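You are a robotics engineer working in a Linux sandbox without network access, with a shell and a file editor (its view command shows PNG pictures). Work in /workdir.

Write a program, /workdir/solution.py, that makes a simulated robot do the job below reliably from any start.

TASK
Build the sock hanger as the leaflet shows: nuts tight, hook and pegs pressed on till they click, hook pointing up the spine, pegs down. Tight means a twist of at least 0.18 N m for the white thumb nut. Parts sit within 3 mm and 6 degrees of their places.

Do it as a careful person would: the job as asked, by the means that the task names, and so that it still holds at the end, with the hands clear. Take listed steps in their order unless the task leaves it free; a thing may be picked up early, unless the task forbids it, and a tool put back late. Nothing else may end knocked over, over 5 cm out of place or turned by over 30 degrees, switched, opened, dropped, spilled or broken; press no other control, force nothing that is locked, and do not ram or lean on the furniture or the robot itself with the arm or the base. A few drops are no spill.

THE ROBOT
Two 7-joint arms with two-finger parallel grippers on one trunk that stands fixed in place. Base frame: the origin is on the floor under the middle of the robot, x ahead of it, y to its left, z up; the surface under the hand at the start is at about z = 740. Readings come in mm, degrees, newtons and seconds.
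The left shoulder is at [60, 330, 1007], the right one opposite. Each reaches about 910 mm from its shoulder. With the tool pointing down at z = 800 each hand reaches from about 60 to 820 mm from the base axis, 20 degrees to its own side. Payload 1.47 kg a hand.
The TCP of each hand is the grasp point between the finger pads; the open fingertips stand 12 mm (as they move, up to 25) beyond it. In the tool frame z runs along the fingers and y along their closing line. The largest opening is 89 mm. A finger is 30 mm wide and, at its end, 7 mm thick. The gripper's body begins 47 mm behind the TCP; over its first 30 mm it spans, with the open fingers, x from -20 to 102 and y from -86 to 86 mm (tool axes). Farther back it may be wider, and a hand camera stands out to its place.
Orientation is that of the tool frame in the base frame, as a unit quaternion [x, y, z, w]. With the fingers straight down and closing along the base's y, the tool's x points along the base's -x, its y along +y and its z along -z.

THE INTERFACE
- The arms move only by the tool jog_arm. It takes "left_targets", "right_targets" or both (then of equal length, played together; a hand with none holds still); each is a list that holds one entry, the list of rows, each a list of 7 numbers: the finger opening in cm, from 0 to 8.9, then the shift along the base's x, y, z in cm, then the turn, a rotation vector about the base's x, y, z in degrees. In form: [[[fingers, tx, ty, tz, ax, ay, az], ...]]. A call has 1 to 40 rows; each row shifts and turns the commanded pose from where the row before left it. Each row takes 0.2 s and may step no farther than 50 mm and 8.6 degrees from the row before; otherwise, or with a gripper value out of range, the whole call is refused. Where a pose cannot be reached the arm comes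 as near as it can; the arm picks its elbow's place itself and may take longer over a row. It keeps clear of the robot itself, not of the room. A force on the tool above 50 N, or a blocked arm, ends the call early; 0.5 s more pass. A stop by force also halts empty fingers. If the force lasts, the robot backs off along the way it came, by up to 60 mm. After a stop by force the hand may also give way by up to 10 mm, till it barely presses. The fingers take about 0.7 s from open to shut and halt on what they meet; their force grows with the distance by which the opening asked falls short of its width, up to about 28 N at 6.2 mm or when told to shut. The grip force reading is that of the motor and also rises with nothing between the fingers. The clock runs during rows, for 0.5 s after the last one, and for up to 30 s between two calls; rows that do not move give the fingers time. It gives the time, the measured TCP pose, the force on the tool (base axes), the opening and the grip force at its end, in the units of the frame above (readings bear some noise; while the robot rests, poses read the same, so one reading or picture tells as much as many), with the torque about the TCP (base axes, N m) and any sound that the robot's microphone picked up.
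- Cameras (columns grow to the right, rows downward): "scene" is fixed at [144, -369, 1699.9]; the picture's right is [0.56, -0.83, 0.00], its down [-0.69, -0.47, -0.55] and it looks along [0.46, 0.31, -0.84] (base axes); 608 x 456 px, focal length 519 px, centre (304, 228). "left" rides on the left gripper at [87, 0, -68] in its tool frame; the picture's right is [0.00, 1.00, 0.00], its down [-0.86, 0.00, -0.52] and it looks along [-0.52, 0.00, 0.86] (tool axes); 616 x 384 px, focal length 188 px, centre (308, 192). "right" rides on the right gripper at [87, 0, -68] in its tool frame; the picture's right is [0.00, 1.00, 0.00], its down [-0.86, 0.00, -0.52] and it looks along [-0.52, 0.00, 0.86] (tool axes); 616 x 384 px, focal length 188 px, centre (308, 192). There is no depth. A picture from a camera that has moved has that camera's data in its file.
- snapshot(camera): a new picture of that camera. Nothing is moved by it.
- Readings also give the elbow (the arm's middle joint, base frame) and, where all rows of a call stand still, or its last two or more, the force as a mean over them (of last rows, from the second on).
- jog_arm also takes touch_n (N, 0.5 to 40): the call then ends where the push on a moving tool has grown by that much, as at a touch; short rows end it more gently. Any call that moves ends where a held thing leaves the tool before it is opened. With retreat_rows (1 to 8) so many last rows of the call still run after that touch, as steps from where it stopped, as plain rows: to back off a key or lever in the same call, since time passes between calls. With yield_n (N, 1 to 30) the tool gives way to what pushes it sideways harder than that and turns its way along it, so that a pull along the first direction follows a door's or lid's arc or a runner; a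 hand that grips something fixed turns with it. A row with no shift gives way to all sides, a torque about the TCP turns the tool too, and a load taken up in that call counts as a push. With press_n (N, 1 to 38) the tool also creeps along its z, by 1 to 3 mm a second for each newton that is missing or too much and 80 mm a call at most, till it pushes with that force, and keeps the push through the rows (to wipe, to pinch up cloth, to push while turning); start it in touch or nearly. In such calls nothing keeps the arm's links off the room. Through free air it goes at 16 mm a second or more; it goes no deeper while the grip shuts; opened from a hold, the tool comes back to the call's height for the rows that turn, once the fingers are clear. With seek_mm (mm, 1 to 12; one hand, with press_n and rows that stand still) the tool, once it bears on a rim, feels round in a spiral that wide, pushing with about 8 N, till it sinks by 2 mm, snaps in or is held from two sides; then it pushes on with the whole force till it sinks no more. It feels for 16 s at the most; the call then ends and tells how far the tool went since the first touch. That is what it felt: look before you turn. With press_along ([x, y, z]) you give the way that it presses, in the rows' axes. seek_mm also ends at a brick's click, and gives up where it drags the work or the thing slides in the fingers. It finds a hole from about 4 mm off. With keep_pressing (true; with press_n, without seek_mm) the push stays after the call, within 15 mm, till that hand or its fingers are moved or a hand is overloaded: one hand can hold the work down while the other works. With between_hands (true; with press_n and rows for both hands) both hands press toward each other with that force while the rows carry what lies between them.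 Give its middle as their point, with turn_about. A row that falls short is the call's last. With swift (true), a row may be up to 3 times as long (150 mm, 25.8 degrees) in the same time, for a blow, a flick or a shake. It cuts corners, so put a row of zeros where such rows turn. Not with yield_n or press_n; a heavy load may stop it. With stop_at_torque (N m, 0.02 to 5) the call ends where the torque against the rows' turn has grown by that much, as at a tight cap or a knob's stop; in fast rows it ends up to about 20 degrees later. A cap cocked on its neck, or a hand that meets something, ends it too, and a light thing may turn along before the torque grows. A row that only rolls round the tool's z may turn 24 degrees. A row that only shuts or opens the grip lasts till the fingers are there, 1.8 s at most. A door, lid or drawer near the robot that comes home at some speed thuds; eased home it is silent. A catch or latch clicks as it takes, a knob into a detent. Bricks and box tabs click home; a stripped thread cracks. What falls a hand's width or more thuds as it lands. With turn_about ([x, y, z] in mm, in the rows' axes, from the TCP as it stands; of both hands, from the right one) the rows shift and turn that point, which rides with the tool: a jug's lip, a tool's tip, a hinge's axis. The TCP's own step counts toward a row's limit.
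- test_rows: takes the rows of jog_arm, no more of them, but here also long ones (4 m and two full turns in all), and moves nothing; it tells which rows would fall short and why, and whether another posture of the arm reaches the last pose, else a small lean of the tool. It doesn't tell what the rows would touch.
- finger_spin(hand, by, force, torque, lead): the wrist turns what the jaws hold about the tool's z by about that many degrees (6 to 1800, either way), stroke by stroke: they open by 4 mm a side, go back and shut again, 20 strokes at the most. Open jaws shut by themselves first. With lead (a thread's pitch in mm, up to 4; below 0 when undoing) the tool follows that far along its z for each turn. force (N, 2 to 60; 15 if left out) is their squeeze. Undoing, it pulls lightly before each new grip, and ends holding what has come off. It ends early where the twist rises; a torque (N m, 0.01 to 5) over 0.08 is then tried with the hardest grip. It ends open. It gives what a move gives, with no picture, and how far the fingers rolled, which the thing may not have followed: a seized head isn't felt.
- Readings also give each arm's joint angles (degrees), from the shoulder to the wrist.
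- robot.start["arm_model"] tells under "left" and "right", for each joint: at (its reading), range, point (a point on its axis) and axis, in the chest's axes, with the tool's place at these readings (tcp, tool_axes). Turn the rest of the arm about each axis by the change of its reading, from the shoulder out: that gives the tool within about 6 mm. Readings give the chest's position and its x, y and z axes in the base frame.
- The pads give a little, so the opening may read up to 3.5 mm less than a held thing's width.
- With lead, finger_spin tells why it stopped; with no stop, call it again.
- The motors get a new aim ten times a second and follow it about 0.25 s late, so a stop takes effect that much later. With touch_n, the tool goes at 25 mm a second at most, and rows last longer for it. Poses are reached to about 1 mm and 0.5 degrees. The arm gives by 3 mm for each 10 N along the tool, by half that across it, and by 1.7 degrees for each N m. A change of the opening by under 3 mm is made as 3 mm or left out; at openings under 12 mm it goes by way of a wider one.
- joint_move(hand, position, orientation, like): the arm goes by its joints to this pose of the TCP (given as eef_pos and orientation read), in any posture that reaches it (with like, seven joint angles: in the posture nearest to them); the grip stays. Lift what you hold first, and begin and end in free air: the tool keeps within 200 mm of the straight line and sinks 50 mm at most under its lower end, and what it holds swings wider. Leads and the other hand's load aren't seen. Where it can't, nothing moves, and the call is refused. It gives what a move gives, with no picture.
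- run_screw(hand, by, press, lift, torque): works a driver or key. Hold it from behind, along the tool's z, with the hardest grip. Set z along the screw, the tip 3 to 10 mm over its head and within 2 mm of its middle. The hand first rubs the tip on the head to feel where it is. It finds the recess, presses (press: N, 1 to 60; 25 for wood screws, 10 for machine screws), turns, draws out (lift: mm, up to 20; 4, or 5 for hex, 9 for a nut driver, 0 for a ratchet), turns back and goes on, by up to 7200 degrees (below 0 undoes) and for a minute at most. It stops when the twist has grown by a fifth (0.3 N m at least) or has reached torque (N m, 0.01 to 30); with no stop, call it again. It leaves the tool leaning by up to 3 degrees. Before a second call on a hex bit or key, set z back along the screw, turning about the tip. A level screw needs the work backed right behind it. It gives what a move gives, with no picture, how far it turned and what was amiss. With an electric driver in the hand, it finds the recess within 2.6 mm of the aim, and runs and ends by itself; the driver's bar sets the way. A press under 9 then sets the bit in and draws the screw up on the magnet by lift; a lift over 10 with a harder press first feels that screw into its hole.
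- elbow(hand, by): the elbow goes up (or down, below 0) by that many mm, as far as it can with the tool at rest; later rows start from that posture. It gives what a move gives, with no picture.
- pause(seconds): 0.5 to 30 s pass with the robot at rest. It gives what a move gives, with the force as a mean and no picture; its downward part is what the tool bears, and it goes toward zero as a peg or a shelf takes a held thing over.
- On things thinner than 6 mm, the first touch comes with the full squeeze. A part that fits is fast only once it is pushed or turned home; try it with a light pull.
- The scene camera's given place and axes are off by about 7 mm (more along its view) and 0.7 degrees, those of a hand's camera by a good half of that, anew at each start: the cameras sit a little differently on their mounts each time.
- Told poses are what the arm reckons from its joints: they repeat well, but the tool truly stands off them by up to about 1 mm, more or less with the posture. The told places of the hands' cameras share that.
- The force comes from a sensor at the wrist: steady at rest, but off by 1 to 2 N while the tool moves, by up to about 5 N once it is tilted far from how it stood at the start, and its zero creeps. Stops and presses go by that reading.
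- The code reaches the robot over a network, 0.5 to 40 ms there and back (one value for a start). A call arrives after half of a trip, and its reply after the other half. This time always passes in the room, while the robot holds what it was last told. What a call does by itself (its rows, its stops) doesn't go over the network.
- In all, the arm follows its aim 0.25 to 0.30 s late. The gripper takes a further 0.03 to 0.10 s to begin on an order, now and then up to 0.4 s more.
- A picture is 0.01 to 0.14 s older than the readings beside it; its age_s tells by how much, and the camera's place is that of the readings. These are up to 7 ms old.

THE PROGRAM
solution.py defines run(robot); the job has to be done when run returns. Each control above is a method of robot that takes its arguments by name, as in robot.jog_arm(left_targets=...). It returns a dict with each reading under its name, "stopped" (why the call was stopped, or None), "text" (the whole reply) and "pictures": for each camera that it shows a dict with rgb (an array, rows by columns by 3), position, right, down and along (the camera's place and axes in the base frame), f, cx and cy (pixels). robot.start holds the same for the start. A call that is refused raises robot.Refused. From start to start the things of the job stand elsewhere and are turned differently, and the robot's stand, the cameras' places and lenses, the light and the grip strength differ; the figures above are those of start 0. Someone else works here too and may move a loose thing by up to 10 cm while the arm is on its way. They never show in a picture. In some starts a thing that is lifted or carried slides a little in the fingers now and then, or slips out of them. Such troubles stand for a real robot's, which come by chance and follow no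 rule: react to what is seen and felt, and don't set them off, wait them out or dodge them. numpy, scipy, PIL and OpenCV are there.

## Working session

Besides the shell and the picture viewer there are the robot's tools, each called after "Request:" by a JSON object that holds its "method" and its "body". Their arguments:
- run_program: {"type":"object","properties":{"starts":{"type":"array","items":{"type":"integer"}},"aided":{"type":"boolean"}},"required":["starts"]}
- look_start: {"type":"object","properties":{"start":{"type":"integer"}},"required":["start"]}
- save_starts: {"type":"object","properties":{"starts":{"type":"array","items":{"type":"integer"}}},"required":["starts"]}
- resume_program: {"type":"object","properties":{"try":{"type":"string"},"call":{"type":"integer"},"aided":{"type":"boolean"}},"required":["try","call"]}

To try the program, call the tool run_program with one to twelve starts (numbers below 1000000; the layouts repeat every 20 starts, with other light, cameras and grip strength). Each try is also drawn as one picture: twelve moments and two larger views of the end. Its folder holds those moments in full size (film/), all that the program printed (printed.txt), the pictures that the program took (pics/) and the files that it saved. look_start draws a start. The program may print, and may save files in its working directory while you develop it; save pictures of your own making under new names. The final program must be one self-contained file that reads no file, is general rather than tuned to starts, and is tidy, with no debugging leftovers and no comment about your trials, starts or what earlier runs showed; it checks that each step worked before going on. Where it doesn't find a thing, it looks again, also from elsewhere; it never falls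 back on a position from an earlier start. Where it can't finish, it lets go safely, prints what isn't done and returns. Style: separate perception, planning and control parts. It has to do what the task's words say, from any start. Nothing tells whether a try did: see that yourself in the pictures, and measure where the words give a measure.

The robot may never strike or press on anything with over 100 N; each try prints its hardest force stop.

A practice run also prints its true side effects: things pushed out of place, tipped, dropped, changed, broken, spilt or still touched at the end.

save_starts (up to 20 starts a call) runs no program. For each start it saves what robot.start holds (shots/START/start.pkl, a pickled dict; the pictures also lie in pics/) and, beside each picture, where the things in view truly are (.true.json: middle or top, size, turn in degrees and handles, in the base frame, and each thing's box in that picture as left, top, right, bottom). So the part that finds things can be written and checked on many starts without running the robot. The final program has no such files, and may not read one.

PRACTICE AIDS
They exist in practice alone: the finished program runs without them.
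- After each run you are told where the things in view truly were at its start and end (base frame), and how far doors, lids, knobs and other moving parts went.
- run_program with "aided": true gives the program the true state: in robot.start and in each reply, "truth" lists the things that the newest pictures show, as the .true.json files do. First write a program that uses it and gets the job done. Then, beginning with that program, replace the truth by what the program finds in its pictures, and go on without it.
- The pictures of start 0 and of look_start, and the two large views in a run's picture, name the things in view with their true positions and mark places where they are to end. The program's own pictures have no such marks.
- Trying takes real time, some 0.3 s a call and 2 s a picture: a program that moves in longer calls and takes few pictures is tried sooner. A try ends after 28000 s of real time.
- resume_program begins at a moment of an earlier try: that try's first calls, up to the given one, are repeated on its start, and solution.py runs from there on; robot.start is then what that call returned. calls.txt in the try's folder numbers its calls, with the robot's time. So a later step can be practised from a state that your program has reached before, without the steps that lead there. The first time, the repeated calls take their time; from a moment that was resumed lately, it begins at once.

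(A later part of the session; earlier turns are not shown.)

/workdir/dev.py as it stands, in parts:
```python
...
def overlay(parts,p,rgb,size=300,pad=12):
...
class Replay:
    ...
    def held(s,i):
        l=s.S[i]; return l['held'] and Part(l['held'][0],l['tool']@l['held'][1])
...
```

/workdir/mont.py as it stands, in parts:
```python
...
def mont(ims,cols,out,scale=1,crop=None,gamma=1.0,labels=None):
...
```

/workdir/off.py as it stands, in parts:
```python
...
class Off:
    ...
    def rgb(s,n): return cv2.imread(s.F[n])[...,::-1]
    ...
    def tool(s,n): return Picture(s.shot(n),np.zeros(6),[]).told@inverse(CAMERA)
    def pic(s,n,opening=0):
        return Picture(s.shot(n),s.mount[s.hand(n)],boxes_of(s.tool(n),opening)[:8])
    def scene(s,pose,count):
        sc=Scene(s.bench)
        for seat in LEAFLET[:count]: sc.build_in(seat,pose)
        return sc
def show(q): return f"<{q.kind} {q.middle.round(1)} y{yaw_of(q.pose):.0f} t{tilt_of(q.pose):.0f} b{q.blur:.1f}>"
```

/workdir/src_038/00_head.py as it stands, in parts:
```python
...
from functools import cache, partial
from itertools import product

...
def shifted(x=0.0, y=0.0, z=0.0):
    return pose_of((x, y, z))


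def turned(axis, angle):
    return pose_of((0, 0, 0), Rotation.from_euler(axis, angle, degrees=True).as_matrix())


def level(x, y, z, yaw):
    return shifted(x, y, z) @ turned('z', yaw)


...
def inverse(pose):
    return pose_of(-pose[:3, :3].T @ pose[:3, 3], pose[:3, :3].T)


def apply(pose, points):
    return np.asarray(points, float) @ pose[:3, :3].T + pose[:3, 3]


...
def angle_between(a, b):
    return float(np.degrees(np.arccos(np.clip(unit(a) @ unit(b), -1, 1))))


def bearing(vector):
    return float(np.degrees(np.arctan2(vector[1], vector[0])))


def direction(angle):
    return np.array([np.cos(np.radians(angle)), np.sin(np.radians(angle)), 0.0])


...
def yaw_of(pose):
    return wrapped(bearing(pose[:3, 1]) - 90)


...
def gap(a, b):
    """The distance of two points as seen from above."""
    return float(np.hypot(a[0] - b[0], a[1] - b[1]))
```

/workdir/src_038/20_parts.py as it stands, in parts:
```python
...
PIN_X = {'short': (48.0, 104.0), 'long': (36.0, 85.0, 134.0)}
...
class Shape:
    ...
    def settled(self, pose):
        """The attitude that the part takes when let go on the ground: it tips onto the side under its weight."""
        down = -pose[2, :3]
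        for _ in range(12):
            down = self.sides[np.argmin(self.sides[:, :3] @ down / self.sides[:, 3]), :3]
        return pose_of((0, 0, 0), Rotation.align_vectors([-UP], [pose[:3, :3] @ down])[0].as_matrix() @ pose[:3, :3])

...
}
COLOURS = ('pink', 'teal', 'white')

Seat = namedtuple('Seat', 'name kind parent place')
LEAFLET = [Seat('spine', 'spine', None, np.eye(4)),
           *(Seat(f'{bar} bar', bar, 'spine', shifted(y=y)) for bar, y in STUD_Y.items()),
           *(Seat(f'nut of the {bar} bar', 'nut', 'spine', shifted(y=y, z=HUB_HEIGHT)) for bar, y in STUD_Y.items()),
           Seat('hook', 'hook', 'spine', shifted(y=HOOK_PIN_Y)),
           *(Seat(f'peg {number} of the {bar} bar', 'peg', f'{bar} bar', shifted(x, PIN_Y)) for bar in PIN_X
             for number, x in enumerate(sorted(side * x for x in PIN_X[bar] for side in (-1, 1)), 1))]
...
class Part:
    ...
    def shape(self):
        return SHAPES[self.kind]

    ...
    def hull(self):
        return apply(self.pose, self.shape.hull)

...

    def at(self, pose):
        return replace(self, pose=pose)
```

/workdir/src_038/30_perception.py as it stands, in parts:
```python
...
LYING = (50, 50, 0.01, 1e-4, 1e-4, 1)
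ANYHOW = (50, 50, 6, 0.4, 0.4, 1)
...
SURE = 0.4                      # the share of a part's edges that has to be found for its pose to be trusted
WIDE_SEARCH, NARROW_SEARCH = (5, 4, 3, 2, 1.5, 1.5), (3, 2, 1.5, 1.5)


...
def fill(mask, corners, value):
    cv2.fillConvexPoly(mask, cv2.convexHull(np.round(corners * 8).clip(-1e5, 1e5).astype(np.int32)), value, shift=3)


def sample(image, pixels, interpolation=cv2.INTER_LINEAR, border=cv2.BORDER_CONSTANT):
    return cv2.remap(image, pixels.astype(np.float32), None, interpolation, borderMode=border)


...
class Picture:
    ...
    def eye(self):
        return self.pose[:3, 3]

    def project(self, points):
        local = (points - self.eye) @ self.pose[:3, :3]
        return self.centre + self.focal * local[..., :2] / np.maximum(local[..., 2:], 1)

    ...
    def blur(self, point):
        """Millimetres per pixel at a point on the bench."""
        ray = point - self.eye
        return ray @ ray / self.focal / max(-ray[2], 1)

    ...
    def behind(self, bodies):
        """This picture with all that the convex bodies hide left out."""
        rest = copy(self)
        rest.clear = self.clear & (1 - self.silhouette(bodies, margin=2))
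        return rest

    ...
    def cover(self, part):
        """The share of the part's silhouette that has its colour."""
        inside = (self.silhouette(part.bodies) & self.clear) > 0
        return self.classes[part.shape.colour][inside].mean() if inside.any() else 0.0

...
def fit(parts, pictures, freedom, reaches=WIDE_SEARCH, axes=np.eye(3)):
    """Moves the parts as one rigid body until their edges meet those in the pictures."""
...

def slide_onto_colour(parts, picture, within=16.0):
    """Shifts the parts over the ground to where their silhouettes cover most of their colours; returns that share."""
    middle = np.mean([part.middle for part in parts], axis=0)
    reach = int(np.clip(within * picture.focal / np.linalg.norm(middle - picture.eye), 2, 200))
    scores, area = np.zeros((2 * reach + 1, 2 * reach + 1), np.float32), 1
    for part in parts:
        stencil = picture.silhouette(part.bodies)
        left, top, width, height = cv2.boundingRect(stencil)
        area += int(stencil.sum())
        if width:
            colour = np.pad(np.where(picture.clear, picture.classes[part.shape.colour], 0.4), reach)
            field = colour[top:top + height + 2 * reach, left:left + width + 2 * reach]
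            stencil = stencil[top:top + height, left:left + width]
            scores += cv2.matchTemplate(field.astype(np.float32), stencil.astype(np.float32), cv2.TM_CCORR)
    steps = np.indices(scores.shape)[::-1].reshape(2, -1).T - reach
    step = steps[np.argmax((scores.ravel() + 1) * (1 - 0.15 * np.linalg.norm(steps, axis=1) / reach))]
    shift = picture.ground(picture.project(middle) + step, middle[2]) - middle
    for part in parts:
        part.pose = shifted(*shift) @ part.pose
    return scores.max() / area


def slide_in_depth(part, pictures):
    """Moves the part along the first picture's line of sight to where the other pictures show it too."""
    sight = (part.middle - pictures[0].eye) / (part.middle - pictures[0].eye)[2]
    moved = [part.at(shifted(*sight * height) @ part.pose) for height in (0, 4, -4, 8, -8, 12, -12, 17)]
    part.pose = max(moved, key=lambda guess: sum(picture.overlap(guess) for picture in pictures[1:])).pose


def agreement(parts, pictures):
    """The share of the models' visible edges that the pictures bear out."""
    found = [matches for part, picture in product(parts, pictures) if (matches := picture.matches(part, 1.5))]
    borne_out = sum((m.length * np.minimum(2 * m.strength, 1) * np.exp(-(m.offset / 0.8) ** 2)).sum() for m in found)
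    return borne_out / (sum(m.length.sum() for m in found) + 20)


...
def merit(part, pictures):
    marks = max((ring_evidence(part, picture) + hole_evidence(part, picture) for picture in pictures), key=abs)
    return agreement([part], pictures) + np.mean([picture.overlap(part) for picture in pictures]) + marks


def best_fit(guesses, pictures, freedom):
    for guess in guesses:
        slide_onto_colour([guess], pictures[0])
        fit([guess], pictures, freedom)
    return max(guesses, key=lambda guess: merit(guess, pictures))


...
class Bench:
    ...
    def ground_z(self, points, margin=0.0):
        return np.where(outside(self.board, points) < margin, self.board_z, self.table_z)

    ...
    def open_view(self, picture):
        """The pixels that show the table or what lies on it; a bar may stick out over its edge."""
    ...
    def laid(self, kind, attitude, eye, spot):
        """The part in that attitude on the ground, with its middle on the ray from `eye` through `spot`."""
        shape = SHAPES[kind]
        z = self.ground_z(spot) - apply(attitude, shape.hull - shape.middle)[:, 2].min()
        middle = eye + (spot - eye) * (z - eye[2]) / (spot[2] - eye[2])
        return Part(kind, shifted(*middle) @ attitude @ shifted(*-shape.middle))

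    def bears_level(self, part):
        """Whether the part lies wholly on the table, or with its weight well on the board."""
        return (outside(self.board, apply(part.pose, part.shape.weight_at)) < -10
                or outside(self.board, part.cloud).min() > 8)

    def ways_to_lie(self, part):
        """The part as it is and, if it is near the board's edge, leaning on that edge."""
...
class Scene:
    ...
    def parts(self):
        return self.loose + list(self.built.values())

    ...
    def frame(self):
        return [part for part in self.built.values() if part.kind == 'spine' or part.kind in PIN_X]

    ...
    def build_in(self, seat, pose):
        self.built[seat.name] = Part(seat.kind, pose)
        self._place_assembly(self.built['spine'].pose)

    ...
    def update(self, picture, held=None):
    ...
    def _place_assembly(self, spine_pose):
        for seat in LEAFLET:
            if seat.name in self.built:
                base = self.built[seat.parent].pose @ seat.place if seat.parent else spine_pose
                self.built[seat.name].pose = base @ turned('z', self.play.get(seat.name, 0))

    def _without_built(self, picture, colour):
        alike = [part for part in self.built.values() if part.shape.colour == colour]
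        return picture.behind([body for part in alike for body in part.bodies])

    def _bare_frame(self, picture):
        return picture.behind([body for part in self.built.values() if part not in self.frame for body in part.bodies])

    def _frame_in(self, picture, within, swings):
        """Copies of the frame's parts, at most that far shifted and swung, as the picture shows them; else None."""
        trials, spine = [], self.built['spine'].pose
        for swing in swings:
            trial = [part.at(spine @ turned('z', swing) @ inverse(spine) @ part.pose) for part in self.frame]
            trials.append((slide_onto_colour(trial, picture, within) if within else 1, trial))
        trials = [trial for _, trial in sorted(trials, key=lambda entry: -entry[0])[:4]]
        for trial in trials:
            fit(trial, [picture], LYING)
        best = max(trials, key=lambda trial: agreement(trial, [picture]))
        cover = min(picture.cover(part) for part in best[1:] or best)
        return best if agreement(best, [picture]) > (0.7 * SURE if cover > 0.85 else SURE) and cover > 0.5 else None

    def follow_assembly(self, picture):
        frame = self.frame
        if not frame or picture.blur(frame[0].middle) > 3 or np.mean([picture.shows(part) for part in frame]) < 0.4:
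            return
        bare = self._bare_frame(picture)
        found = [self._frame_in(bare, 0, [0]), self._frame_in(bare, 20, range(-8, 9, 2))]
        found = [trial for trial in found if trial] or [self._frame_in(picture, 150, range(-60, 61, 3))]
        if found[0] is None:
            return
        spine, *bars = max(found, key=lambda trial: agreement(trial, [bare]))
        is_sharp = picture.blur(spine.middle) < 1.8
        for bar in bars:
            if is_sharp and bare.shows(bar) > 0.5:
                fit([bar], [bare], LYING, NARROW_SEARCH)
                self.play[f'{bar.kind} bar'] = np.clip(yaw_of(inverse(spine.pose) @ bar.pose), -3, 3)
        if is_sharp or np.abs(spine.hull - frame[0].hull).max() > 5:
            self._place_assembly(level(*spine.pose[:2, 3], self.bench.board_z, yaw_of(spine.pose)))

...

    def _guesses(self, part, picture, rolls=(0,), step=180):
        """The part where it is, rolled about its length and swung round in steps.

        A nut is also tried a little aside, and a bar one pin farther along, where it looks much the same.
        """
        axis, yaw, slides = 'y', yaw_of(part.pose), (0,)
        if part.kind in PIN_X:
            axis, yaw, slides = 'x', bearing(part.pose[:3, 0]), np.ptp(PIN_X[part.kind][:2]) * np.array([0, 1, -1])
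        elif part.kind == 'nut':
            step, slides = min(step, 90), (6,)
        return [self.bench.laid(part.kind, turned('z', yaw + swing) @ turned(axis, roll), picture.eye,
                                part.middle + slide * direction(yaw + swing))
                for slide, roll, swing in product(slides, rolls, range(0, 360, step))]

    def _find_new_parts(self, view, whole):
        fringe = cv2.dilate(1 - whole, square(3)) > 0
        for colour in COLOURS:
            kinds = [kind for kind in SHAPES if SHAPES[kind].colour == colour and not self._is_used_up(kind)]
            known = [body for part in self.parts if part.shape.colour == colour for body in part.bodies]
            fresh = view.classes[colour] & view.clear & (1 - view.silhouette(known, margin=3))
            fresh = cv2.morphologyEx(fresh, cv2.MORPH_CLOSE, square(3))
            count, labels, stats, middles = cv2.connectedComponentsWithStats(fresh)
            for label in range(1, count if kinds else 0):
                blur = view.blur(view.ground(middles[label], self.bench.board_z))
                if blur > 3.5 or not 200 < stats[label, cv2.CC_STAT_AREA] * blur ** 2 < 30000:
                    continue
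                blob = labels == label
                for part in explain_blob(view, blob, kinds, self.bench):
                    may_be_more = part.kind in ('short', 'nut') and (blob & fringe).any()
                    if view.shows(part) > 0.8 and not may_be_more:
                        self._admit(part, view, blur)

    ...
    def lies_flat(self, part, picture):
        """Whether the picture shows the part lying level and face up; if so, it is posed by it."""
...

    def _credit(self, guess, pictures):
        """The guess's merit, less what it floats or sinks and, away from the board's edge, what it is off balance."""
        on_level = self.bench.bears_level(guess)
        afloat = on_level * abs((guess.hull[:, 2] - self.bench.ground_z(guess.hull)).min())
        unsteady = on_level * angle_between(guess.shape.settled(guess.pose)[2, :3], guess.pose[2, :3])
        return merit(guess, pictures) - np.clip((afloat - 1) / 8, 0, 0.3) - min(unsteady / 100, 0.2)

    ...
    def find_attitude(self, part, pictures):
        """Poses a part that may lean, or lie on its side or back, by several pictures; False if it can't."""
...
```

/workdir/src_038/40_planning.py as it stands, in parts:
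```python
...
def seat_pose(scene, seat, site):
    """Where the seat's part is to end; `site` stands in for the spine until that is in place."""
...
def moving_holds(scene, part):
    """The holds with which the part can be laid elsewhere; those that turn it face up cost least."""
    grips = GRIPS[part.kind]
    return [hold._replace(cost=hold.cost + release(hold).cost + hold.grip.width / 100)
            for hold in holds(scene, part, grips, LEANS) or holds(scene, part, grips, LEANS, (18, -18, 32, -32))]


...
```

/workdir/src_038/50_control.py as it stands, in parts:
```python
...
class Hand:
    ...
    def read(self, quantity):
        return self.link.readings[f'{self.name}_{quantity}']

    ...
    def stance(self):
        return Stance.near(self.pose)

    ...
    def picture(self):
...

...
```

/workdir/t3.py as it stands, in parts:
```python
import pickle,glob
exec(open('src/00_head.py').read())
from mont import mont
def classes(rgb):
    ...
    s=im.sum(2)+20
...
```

```bash
cd /workdir && cat > t118b.py <<'E'
exec(open('off.py').read())
o=Off('038_start118')
ims=[]
for first,ns,pose in ((738,(740,742,746),level(559,7,750,-87.6)),(822,(824,826,828),level(553.3,3.9,750,-89.1)),(843,(845,847,849),level(553.3,3.9,750,-89.1))):
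    sc=o.scene(pose,14)
    sc.update(o.pic(first,0 if first==738 else 32)); print(first,[show(q) for q in sc.loose])
    P=[o.pic(ns[0],32)]+[o.pic(n) for n in ns[1:]]
    sc.update(P[0]); print(ns[0],[show(q) for q in sc.loose],sc.built['spine'].pose[:3,3])
    q=min(sc.loose,key=lambda q:gap(q.middle,(468,-73)))
    print('flat',sc.lies_flat(q,P[0])); t=time.time()
    r=sc.find_attitude(q,P); PP=[sc._without_built(p,'pink') for p in P]
    print(r,show(q),'merit %.2f'%merit(q,PP),'credit %.2f'%sc._credit(q,PP),[round(agreement([q],[p]),2) for p in PP],[round(p.cover(q),2) for p in PP],'%.1fs'%(time.time()-t))
    ims+=[overlay([q],p,o.rgb(n),size=300,pad=25) for p,n in zip(PP,ns)]
    H=moving_holds(sc,q); print(len(H),sorted((round(h.cost,1),h.hand,h.grip.width,h.stance.pitch) for h in H)[:4])
mont(ims,3,'v/a.png')
o=Off('038_start119'); print(o.tool(83)[:3,3])
o=Off('038_start118'); print([(n,o.tool(n)[:3,3].round(1)) for n in (81,83,86,88,94)])
E
python3 t118b.py | sed 's/np.float64//g'; grep -A1 -h "> set_down" runs/03[2-7]*/trace.txt | head -0; for f in runs/03[2-7]*/trace.txt; do awk '/> put_in \((left|right) spine/{p=1} p&&/= feel_toward/{print $NF; exit}' $f; done | sort -n | tr '\n' ' '
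```

```text
738 ['<peg [464.8 -69.9 755.6] y-65 t0 b1.2>']
740 ['<peg [466.1 -71.7 755.6] y113 t0 b0.9>'] [557.04   7.56 750.  ]
flat False
False <peg [466.6 -71.7 755.6] y111 t180 b0.8> merit 0.69 credit 0.69 [(0.18), (0.06), (0.08)] [(0.87), (0.71), (0.65)] 0.7s
16 [((13.7), 'left', 19, -30), ((18.2), 'right', 19, -30), ((18.7), 'left', 19, -30), ((19.3), 'right', 19, 0)]
822 ['<peg [ 493.  -195.   755.6] y-74 t0 b1.1>', '<peg [457.9 -71.3 755.6] y-58 t0 b1.9>']
824 ['<peg [ 493.  -195.   755.6] y-74 t0 b1.1>', '<peg [462.1 -78.3 755.6] y120 t0 b0.9>'] [552.55   1.7  750.  ]
flat False
False <peg [462.2 -78.  755.6] y118 t180 b0.8> merit 0.65 credit 0.65 [(0.15), (0.09), (0.08)] [(0.78), (0.67), (0.69)] 0.7s
13 [((14.3), 'left', 19, -30), ((18.2), 'right', 19, -30), ((18.7), 'left', 19, -30), ((19.3), 'right', 19, 0)]
843 ['<peg [460.  -69.5 755.6] y-50 t0 b1.7>', '<peg [ 477.7 -196.1  755.6] y-72 t0 b1.1>']
845 ['<peg [460.  -69.5 755.6] y-50 t0 b1.7>', '<peg [ 477.7 -196.1  755.6] y-72 t0 b1.1>'] [552.53   1.97 750.  ]
flat False
False <peg [461.7 -76.2 755.6] y-51 t180 b0.8> merit 0.55 credit 0.55 [(0.07), (0.11), (0.07)] [(0.57), (0.53), (0.81)] 1.3s
14 [((17.7), 'left', 12, -30), ((19.9), 'right', 12, 0), ((20.3), 'left', 12, 0), ((20.3), 'left', 12, 0)]
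[594.45  25.42 809.5 ]
[(81, array([629.6,  26.8, 825. ])), (83, array([548.4,  38.5, 824.8])), (86, array([552.5,  48.5, 825.4])), (88, array([628.5,  25.3, 825.7])), (94, array([628.9,  25.2, 826.7]))]
```

View /workdir/v/a.png

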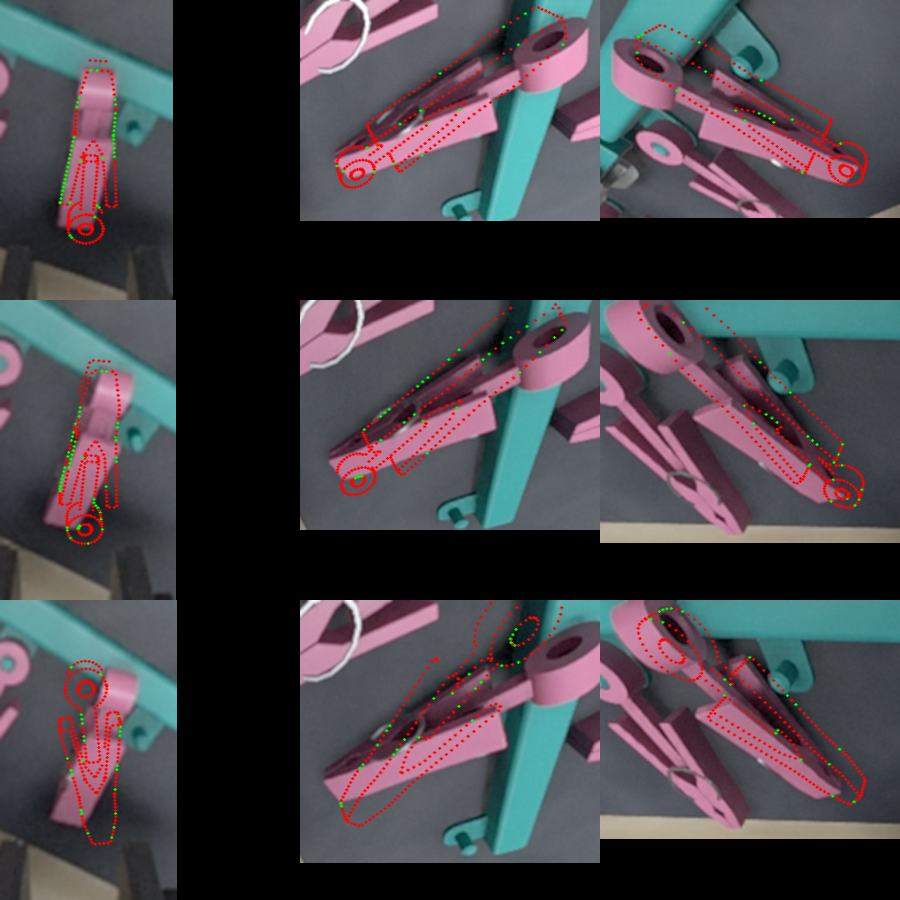

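```bash
cd /workdir && python3 - <<'E'
import re
p='src/30_perception.py'; s=open(p).read()
def rep(a,b):
    global s
    assert s.count(a)==1,(s.count(a),a)
    s=s.replace(a,b)
rep('''    def _bare_frame(self, picture):
        return picture.behind([body for part in self.built.values() if part not in self.frame for body in part.bodies])

    def _frame_in(self, picture, within, swings):
        """Copies of the frame's parts, at most that far shifted and swung, as the picture shows them; else None."""
        trials, spine = [], self.built['spine'].pose
        for swing in swings:
            trial = [part.at(spine @ turned('z', swing) @ inverse(spine) @ part.pose) for part in self.frame]
            trials.append((slide_onto_colour(trial, picture, within) if within else 1, trial))
        trials = [trial for _, trial in sorted(trials, key=lambda entry: -entry[0])[:4]]
        for trial in trials:
            fit(trial, [picture], LYING)
        best = max(trials, key=lambda trial: agreement(trial, [picture]))
        cover = min(picture.cover(part) for part in best[1:] or best)
        return best if agreement(best, [picture]) > (0.7 * SURE if cover > 0.85 else SURE) and cover > 0.5 else None
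''','''    def _bare_frame(self, picture, spine=None):
        """The picture less what sits on the frame, which may be taken to have moved along with `spine`."""
        motion = spine.pose @ inverse(self.built['spine'].pose) if spine else np.eye(4)
        fittings = [part for part in self.built.values() if part not in self.frame]
        return picture.behind([apply(motion, body) for part in fittings for body in part.bodies])

    def _frames_in(self, picture, within, swings):
        """Likely poses of the frame, at most that far shifted and swung, as pairs of agreement and posed parts."""
        trials, found, spine = [], [], self.built['spine'].pose
        for swing in swings:
            trial = [part.at(spine @ turned('z', swing) @ inverse(spine) @ part.pose) for part in self.frame]
            trials.append((slide_onto_colour(trial, picture, within) if within else 1, trial))
        for _, trial in sorted(trials, key=lambda entry: -entry[0])[:4]:
            for reaches in (WIDE_SEARCH, NARROW_SEARCH):
                bare = self._bare_frame(picture, trial[0])
                fit(trial, [bare], LYING, reaches)
            agreed, cover = agreement(trial, [bare]), min(bare.cover(part) for part in trial[1:] or trial)
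            if agreed > (0.7 * SURE if cover > 0.85 else SURE) and cover > 0.5:
                found.append((agreed, trial))
        return found
''')
rep('''        bare = self._bare_frame(picture)
        found = [self._frame_in(bare, 0, [0]), self._frame_in(bare, 20, range(-8, 9, 2))]
        found = [trial for trial in found if trial] or [self._frame_in(picture, 150, range(-60, 61, 3))]
        if found[0] is None:
            return
        spine, *bars = max(found, key=lambda trial: agreement(trial, [bare]))
        is_sharp = picture.blur(spine.middle) < 1.8
''','''        found = (self._frames_in(picture, 0, [0]) + self._frames_in(picture, 20, range(-8, 9, 2))
                 or self._frames_in(picture, 150, range(-60, 61, 3)))
        if not found:
            return
        _, (spine, *bars) = max(found, key=lambda entry: entry[0])
        bare, is_sharp = self._bare_frame(picture, spine), picture.blur(spine.middle) < 1.8
''')
open(p,'w').write(s)
E
cat > t118.py <<'E'
exec(open('off.py').read())
o=Off('038_start118')
sc=o.scene(level(559,7,750,-87.6),13)
rng=np.random.default_rng(0)
for n,k,true in ((583,12,(557,2.3,-90.6)),(637,13,(559,7.1,-87.6)),(714,13,(559,7.1,-87.6)),(811,14,(558,6.6,-88.5)),(836,14,(553.3,3.9,-89.1))):
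    while len(sc.built)<k: sc.build_in(LEAFLET[len(sc.built)],None)
    while len(sc.built)>k: sc.built.pop(LEAFLET[len(sc.built)-1].name)
    sc._place_assembly(level(*true[:2],750,true[2]))
    p=o.pic(n,19); seat=LEAFLET[k]
    pose=seat_pose(sc,seat,None); held=Part('peg',shifted(z=23.5)@pose)
    view=p.behind(held.bodies); view.clear&=sc.bench.open_view(p)
    for size in (4,8,14,25):
        res=[];t=time.time()
        for i in range(12):
            d=direction(rng.uniform(0,360))*size; sc.play={}
            sc._place_assembly(level(true[0]+d[0],true[1]+d[1],750,true[2]+rng.uniform(-1,1)*size*.6)); b=sc.built['spine'].pose.copy()
            sc.follow_assembly(view); q=sc.built['spine'].pose
            res.append('-' if np.allclose(q,b) else 'ok' if gap(q[:3,3],true)<1.5 and abs(yaw_of(q)-true[2])<1.2 else f'BAD{gap(q[:3,3],true):.0f}')
        print(n,size,' '.join(res),'%.2fs'%((time.time()-t)/12))
E
python3 t118.py
```

```text
583 4 ok ok ok ok ok ok ok ok ok ok ok ok 0.90s
583 8 BAD2 - BAD2 ok ok - - - - - ok ok 1.72s
583 14 - BAD4 - - - ok - - ok ok - - 1.73s
583 25 - - - - BAD4 - - - - - - - 2.21s
637 4 ok ok BAD2 ok ok BAD2 ok ok ok ok ok ok 0.96s
637 8 ok - ok ok ok - ok ok ok - - ok 1.48s
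637 14 - - - - - ok - - - - ok ok 2.04s
637 25 - - - - - - - - ok - - - 2.44s
714 4 - ok ok ok ok ok - ok - ok ok ok 1.86s
714 8 ok ok ok ok ok - - ok - ok ok - 2.51s
714 14 ok ok ok - - - - - - ok ok ok 1.92s
714 25 - - - ok - - - - - - - - 2.37s
811 4 - - BAD2 - BAD2 ok ok BAD2 - BAD2 ok BAD2 1.48s
811 8 ok - ok BAD2 - ok - BAD2 - BAD2 - BAD2 1.65s
811 14 ok BAD3 - BAD2 - BAD4 - - - - - - 1.97s
811 25 - - - - - - BAD3 - - - - - 2.40s
836 4 BAD2 BAD2 BAD2 BAD2 BAD3 BAD2 BAD2 BAD2 BAD2 ok BAD2 ok 1.28s
836 8 BAD3 ok - ok BAD2 BAD2 - BAD2 - BAD2 - BAD2 1.99s
836 14 - BAD2 - ok - - - - ok BAD3 BAD3 - 2.26s
836 25 - - - - BAD7 - - BAD3 - - - - 2.33s
```

```bash
cd /workdir && python3 - <<'E'
p='src/30_perception.py'; s=open(p).read()
def rep(a,b):
    global s
    assert s.count(a)==1,(s.count(a),a)
    s=s.replace(a,b)
a=s.index('def slide_onto_colour'); b=s.index('def slide_in_depth')
s=s[:a]+'''def slide_onto_colour(parts, picture, within=16.0):
    """Shifts the parts over the ground to where their silhouettes cover most of their colours; returns how much."""
    middle, eye = np.mean([part.middle for part in parts], axis=0), picture.eye
    cell = max(np.linalg.norm(middle - eye) / picture.focal, within / 30)
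    reach = max(int(within / cell), 2)
    outlines = [(part.shape.colour, (body - eye)[:, :2] * (middle - eye)[2] / np.minimum(body - eye, -20)[:, 2:] / cell)
                for part in parts for body in part.bodies]
    corners = np.vstack([outline for _, outline in outlines])
    low, size = corners.min(0), np.ptp(corners, axis=0).astype(int) + 2
    spots = eye[:2] + cell * (np.dstack(np.indices(size[::-1] + 2 * reach)[::-1]) + low - reach)
    pixels = picture.project(np.insert(spots, 2, middle[2], axis=2))
    clear, scores, area = sample(picture.clear, pixels, cv2.INTER_NEAREST), 0, 1
    for colour in {colour for colour, _ in outlines}:
        stencil = np.zeros(size[::-1], np.float32)
        for outline in (outline for own, outline in outlines if own == colour):
            fill(stencil, outline - low, 1)
        votes = clear * (sample(picture.classes[colour], pixels, cv2.INTER_NEAREST) - np.float32(0.4))
        scores += cv2.matchTemplate(votes, stencil, cv2.TM_CCORR)
        area += (stencil * clear[reach:-reach, reach:-reach]).sum()
    steps = np.indices(scores.shape)[::-1].reshape(2, -1).T - reach
    step = steps[np.argmax(scores.ravel() - 0.12 * area * np.linalg.norm(steps, axis=1) / reach)]
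    for part in parts:
        part.pose = shifted(*step * cell) @ part.pose
    return scores.max() * cell ** 2


'''+s[b:]
a=s.index('    def _bare_frame'); b=s.index('    def follow_assembly')
s=s[:a]+'''    def _bare_frame(self, picture, assembly=None):
        """The picture less all that sits on the frame; `assembly` stands in for the built parts."""
        fittings = [part for part in assembly or self.built.values() if part.kind not in FRAME_KINDS]
        return picture.behind([body for part in fittings for body in part.bodies])

    def _frames_in(self, picture, within, swings):
        """The frame, at most that far shifted and swung, as it may show: its agreement, its parts, the bare picture."""
        trials, found, spine = [], [], self.built['spine'].pose
        for swing in swings:
            trial = [part.at(spine @ turned('z', swing) @ inverse(spine) @ part.pose) for part in self.built.values()]
            trials.append((slide_onto_colour(trial, picture, within) if within else 1, trial))
        for _, trial in sorted(trials, key=lambda entry: -entry[0])[:4]:
            frame, bare = [part for part in trial if part.kind in FRAME_KINDS], self._bare_frame(picture, trial)
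            fit(frame, [bare], LYING)
            agreed, cover = agreement(frame, [bare]), min(bare.cover(part) for part in frame[1:] or frame)
            if agreed > (0.7 * SURE if cover > 0.85 else SURE) and cover > 0.5:
                found.append((agreed, frame, bare))
        return found

'''+s[b:]
rep('''        _, (spine, *bars) = max(found, key=lambda entry: entry[0])
        bare, is_sharp = self._bare_frame(picture, spine), picture.blur(spine.middle) < 1.8
''','''        _, (spine, *bars), bare = max(found, key=lambda entry: entry[0])
        is_sharp = picture.blur(spine.middle) < 1.8
''')
rep("if part.kind == 'spine' or part.kind in PIN_X]","if part.kind in FRAME_KINDS]")
open(p,'w').write(s)
p='src/20_parts.py'; s=open(p).read()
rep("COLOURS = ('pink', 'teal', 'white')\n","COLOURS, FRAME_KINDS = ('pink', 'teal', 'white'), ('spine', 'short', 'long')\n")
open(p,'w').write(s)
E
python3 t118.py; ls runs/*/shots.pkl | tr '\n' ' '
```

```text
583 4 ok ok ok ok ok ok ok ok ok ok ok ok 0.94s
583 8 ok ok ok ok ok ok ok ok ok BAD2 ok ok 0.93s
583 14 ok ok ok ok ok ok ok ok ok ok ok ok 0.87s
583 25 - ok - ok BAD5 ok - ok ok ok ok ok 1.41s
637 4 ok ok ok ok ok ok ok ok ok ok ok ok 0.91s
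637 8 ok ok ok ok ok ok ok ok ok ok BAD2 ok 0.89s
637 14 BAD2 ok ok ok ok ok ok ok ok ok ok ok 0.87s
637 25 ok ok ok ok - ok ok ok ok ok - BAD2 1.10s
714 4 ok ok ok ok ok ok ok ok ok ok ok ok 0.82s
714 8 ok ok ok ok ok ok ok ok ok ok ok ok 0.82s
714 14 ok ok ok ok ok ok ok BAD2 ok ok ok ok 0.95s
714 25 ok ok ok ok ok ok ok ok ok ok ok ok 1.20s
811 4 ok ok ok - ok ok ok ok ok ok ok ok 0.90s
811 8 ok ok ok ok - ok ok ok ok ok - ok 0.92s
811 14 ok ok ok ok ok ok - ok - ok ok BAD2 0.89s
811 25 BAD2 BAD2 - - ok BAD2 - ok ok ok ok - 1.20s
836 4 BAD2 BAD3 BAD2 BAD2 BAD3 BAD2 BAD2 ok BAD2 BAD2 BAD2 ok 0.80s
836 8 BAD2 BAD2 BAD2 BAD2 BAD2 BAD2 BAD2 BAD2 BAD2 BAD2 BAD2 BAD2 0.79s
836 14 BAD2 BAD2 BAD2 BAD2 BAD2 BAD2 BAD3 BAD2 BAD2 BAD2 BAD3 - 0.91s
836 25 - BAD3 BAD2 BAD3 BAD5 BAD2 BAD2 ok BAD2 - BAD2 BAD2 1.18s
runs/015_start0/shots.pkl runs/015_start3/shots.pkl runs/016_start1/shots.pkl runs/016_start10/shots.pkl runs/016_start11/shots.pkl runs/016_start13/shots.pkl runs/016_start14/shots.pkl runs/016_start15/shots.pkl runs/016_start17/shots.pkl runs/016_start19/shots.pkl runs/016_start2/shots.pkl runs/016_start4/shots.pkl runs/016_start6/shots.pkl runs/016_start9/shots.pkl runs/020_start0/shots.pkl runs/020_start12/shots.pkl runs/020_start15/shots.pkl runs/020_start16/shots.pkl runs/020_start17/shots.pkl runs/020_start18/shots.pkl runs/020_start3/shots.pkl runs/020_start4/shots.pkl runs/020_start5/shots.pkl runs/020_start6/shots.pkl runs/020_start7/shots.pkl runs/020_start8/shots.pkl runs/021_start21/shots.pkl runs/021_start22/shots.pkl runs/021_start25/shots.pkl runs/021_start27/shots.pkl runs/021_start29/shots.pkl runs/021_start30/shots.pkl runs/021_start31/shots.pkl runs/021_start33/shots.pkl runs/021_start34/shots.pkl runs/021_start35/shots.pkl runs/021_start36/shots.pkl runs/021_start39/shots.pkl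 runs/024_start30/shots.pkl runs/024_start31/shots.pkl runs/024_start34/shots.pkl runs/024_start40/shots.pkl runs/024_start43/shots.pkl runs/024_start44/shots.pkl runs/024_start45/shots.pkl runs/024_start46/shots.pkl runs/024_start48/shots.pkl runs/024_start52/shots.pkl runs/024_start57/shots.pkl runs/024_start58/shots.pkl runs/026_start44/shots.pkl runs/026_start48/shots.pkl runs/026_start57/shots.pkl runs/026_start58/shots.pkl runs/027_start48/shots.pkl runs/028_start48/shots.pkl runs/029_start48/shots.pkl runs/030_start48/shots.pkl runs/031_start48/shots.pkl runs/032_start44/shots.pkl runs/032_start48/shots.pkl runs/032_start60/shots.pkl runs/032_start61/shots.pkl runs/032_start62/shots.pkl runs/032_start63/shots.pkl runs/032_start65/shots.pkl runs/032_start67/shots.pkl runs/032_start69/shots.pkl runs/032_start71/shots.pkl runs/032_start73/shots.pkl runs/032_start76/shots.pkl runs/033_start48/shots.pkl runs/033_start60/shots.pkl runs/033_start63/shots.pkl runs/033_start67/shots.pkl runs/033_start73/shots.pkl runs/033_start76/shots.pkl runs/034_start63/shots.pkl runs/035_start76/shots.pkl runs/037_start100/shots.pkl runs/037_start107/shots.pkl 
```

```bash
cd /workdir && python3 - <<'E'
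p='src/30_perception.py'; s=open(p).read()
def rep(a,b):
    global s
    assert s.count(a)==1,(s.count(a),a)
    s=s.replace(a,b)
a=s.index('    def _guesses'); b=s.index('    def _find_new_parts')
s=s[:a]+'''    def _guesses(self, part, picture, rolls=(0,), step=180, slopes=(0,)):
        """The part where it is, rolled about its length, with one end raised, and swung round in steps.

        A nut is also tried a little aside, and a bar one pin farther along, where it looks much the same.
        """
        axes, yaw, slides = 'yx', yaw_of(part.pose), (0,)
        if part.kind in PIN_X:
            axes, yaw, slides = 'xy', bearing(part.pose[:3, 0]), np.ptp(PIN_X[part.kind][:2]) * np.array([0, 1, -1])
        elif part.kind == 'nut':
            step, slides = min(step, 90), (6,)
        return [self.bench.laid(part.kind, turned('z', yaw + swing) @ turned(axes, (roll, slope)), picture.eye,
                                part.middle + slide * direction(yaw + swing))
                for slide, roll, slope, swing in product(slides, rolls, slopes, range(0, 360, step))]

'''+s[b:]
a=s.index('    def _credit')
s=s[:a]+'''    def _credit(self, guess, pictures, props):
        """The guess's merit, less what it floats or sinks and is off balance, unless an edge or a prop bears it."""
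        is_free = self.bench.bears_level(guess) and not any(guess.touches(prop) for prop in props)
        height = (guess.hull[:, 2] - self.bench.ground_z(guess.hull)).min()
        afloat = abs(height) if is_free else -height * self.bench.bears_level(guess)
        unsteady = is_free * angle_between(guess.shape.settled(guess.pose)[2, :3], guess.pose[2, :3])
        return merit(guess, pictures) - np.clip((afloat - 1) / 8, 0, 0.3) - min(unsteady / 100, 0.2)

    def _best_attitude(self, part, pictures, credit, slopes):
        if part.kind in ('nut', 'hook'):
            guesses = self._guesses(part, pictures[0], (0, 45, 90, 180), 30, slopes)
        else:
            guesses = self._guesses(part, pictures[0], (0, 30, -30, 90, -90, 180), 180, slopes)
        guesses = [way for guess in guesses for way in self.bench.ways_to_lie(guess)]
        for guess in guesses:
            slide_onto_colour([guess], pictures[0])
            slide_in_depth(guess, pictures)
            fit([guess], pictures, ANYHOW)
        guesses = sorted(guesses, key=credit, reverse=True)[:5]
        for guess in guesses:
            fit([guess], pictures, ANYHOW)
        return max(guesses, key=credit)

    def find_attitude(self, part, pictures):
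        """Poses a part that may lean, or lie on its side or back, by several pictures; False if it can't."""
        pictures = [self._without_built(picture, part.shape.colour) for picture in pictures]
        props = [other for other in self.parts if other is not part and part.touches(other, within=15)]
        credit = partial(self._credit, pictures=pictures, props=props)
        rise = min(np.degrees(PROP_HEIGHT / part.shape.radius), 35)
        slopes = (0, rise, -rise) if props and part.kind != 'nut' else (0,)
        best = self._best_attitude(part, pictures, credit, slopes)
        if gap(best.middle, part.middle) > 6 or credit(best) < PLAUSIBLE:
            best = max(best, self._best_attitude(best, pictures, credit, slopes), key=credit)
        flat = best_fit(self._guesses(best, pictures[0], rolls=(0, 180)), pictures, LYING)
        is_alike = angle_between(flat.pose[:3, 2], best.pose[:3, 2]) < 25
        if self.bench.bears_level(flat) and merit(flat, pictures) > credit(best) - 0.2 * is_alike:
            best = flat
        part.pose, part.blur, part.examined = best.pose, min(picture.blur(best.middle) for picture in pictures), True
        return merit(best, pictures) > PLAUSIBLE
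'''
rep('''WIDE_SEARCH, NARROW''','''PLAUSIBLE = 0.9                 # the merit from which on a guess is taken for the part
PROP_HEIGHT = 11.0              # about how high one part lifts the end of another that leans on it
WIDE_SEARCH, NARROW''')
open(p,'w').write(s)
p='src/20_parts.py'; s=open(p).read()
rep('''    def at(self, pose):
''','''    def touches(self, other, within=3.0):
        return (gap(self.middle, other.middle) < self.shape.radius + other.shape.radius + within
                and cKDTree(other.cloud).query(self.cloud)[0].min() < within)

    def at(self, pose):
''')
open(p,'w').write(s)
E
sed -i "s/'credit %.2f'%sc._credit(q,PP),//" t118b.py; sed -i '$d' t118b.py; sed -i '$d' t118b.py; python3 t118b.py | sed 's/np.float64//g'
```

```text
738 ['<peg [464.6 -70.  755.6] y-65 t0 b1.2>']
740 ['<peg [466.2 -71.8 755.6] y113 t0 b0.9>'] [557.04   7.36 750.  ]
flat False
True <peg [467.9 -69.9 760.2] y-72 t87 b0.8> merit 1.47 [(0.27), (0.44), (0.37)] [(0.99), (0.93), (0.96)] 1.6s
11 [((13.0), 'right', 11.2, 0), ((13.1), 'right', 11.2, -15), ((13.4), 'left', 11.2, 0), ((13.6), 'left', 11.2, -15)]
822 ['<peg [ 492.9 -195.   755.6] y-74 t0 b1.1>', '<peg [457.9 -71.3 755.6] y-58 t0 b1.9>']
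824 ['<peg [ 492.9 -195.   755.6] y-74 t0 b1.1>', '<peg [463.6 -76.9 755.6] y120 t0 b0.9>'] [552.56   1.38 750.  ]
flat False
True <peg [463.8 -75.6 759.5] y-65 t88 b0.8> merit 1.23 [(0.18), (0.25), (0.17)] [(0.98), (0.92), (0.92)] 1.6s
20 [((13.3), 'right', 11.2, -15), ((13.4), 'right', 11.2, 0), ((13.8), 'left', 11.2, -15), ((13.8), 'left', 11.2, 0)]
843 ['<peg [460.  -69.4 755.6] y-50 t0 b1.7>', '<peg [ 477.7 -196.2  755.6] y-72 t0 b1.1>']
845 ['<peg [460.  -69.4 755.6] y-50 t0 b1.7>', '<peg [ 477.7 -196.2  755.6] y-72 t0 b1.1>'] [552.54   1.45 750.  ]
flat False
True <peg [464.1 -73.2 759.3] y-57 t88 b0.8> merit 0.97 [(0.11), (0.11), (0.31)] [(0.63), (0.59), (0.93)] 3.1s
8 [((14.3), 'right', 11.2, -30), ((14.4), 'right', 11.2, -15), ((14.8), 'left', 11.2, -30), ((14.9), 'left', 11.2, -15)]
```

View /workdir/v/a.png

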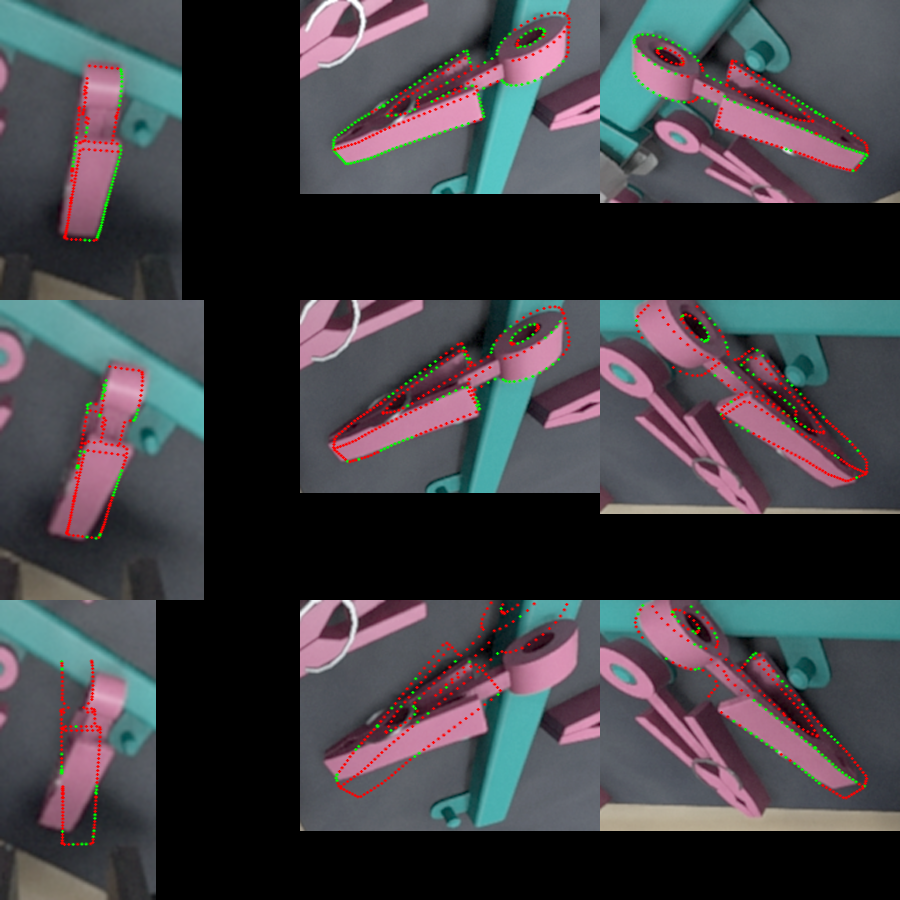

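```bash
cd /workdir && python3 - <<'E'
p='src/30_perception.py'; s=open(p).read()
def rep(a,b):
    global s
    assert s.count(a)==1,(s.count(a),a)
    s=s.replace(a,b)
rep('''        guesses = sorted(guesses, key=credit, reverse=True)[:5]
        for guess in guesses:
            fit([guess], pictures, ANYHOW)
        return max(guesses, key=credit)
''','''        guesses = [copy(guess) for guess in sorted(guesses, key=credit, reverse=True)[:5] for _ in range(2)]
        for guess, reaches in zip(guesses, cycle((WIDE_SEARCH, FAR_SEARCH))):
            fit([guess], pictures, ANYHOW, reaches)
        return max(guesses, key=credit)
''')
rep("WIDE_SEARCH, NARROW_SEARCH = (5, 4, 3, 2, 1.5, 1.5), (3, 2, 1.5, 1.5)\n","NARROW_SEARCH = (3, 2, 1.5, 1.5)\nWIDE_SEARCH = (5, 4, *NARROW_SEARCH)\nFAR_SEARCH = (16, 16, 12, 12, 9, 7, *WIDE_SEARCH)\n")
open(p,'w').write(s)
p='src/00_head.py'; s=open(p).read()
rep("import product","import cycle, product")
open(p,'w').write(s)
E
python3 t118b.py | sed 's/np.float64//g'
```

```text
738 ['<peg [464.6 -70.  755.6] y-65 t0 b1.2>']
740 ['<peg [466.2 -71.8 755.6] y113 t0 b0.9>'] [557.04   7.36 750.  ]
flat False
True <peg [467.9 -69.9 760.2] y-72 t87 b0.8> merit 1.47 [(0.28), (0.43), (0.4)] [(0.99), (0.93), (0.96)] 1.9s
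11 [((13.0), 'right', 11.2, 0), ((13.1), 'right', 11.2, -15), ((13.4), 'left', 11.2, 0), ((13.6), 'left', 11.2, -15)]
822 ['<peg [ 492.9 -195.   755.6] y-74 t0 b1.1>', '<peg [457.9 -71.3 755.6] y-58 t0 b1.9>']
824 ['<peg [ 492.9 -195.   755.6] y-74 t0 b1.1>', '<peg [463.6 -76.9 755.6] y120 t0 b0.9>'] [552.56   1.38 750.  ]
flat False
True <peg [463.5 -75.1 760.3] y-73 t90 b0.8> merit 1.39 [(0.29), (0.37), (0.24)] [(0.98), (0.92), (0.98)] 2.0s
5 [((13.9), 'right', 11.2, -30), ((14.4), 'left', 11.2, -30), ((15.5), 'left', 11.2, 30), ((16.5), 'left', 11.2, 42)]
843 ['<peg [460.  -69.4 755.6] y-50 t0 b1.7>', '<peg [ 477.7 -196.2  755.6] y-72 t0 b1.1>']
845 ['<peg [460.  -69.4 755.6] y-50 t0 b1.7>', '<peg [ 477.7 -196.2  755.6] y-72 t0 b1.1>'] [552.54   1.45 750.  ]
flat False
True <peg [463.7 -75.  759.9] y-72 t88 b0.8> merit 1.40 [(0.32), (0.29), (0.4)] [(0.96), (0.9), (0.97)] 4.0s
3 [((14.3), 'right', 11.2, -30), ((14.8), 'left', 11.2, -30), ((15.8), 'left', 11.2, 30)]
```

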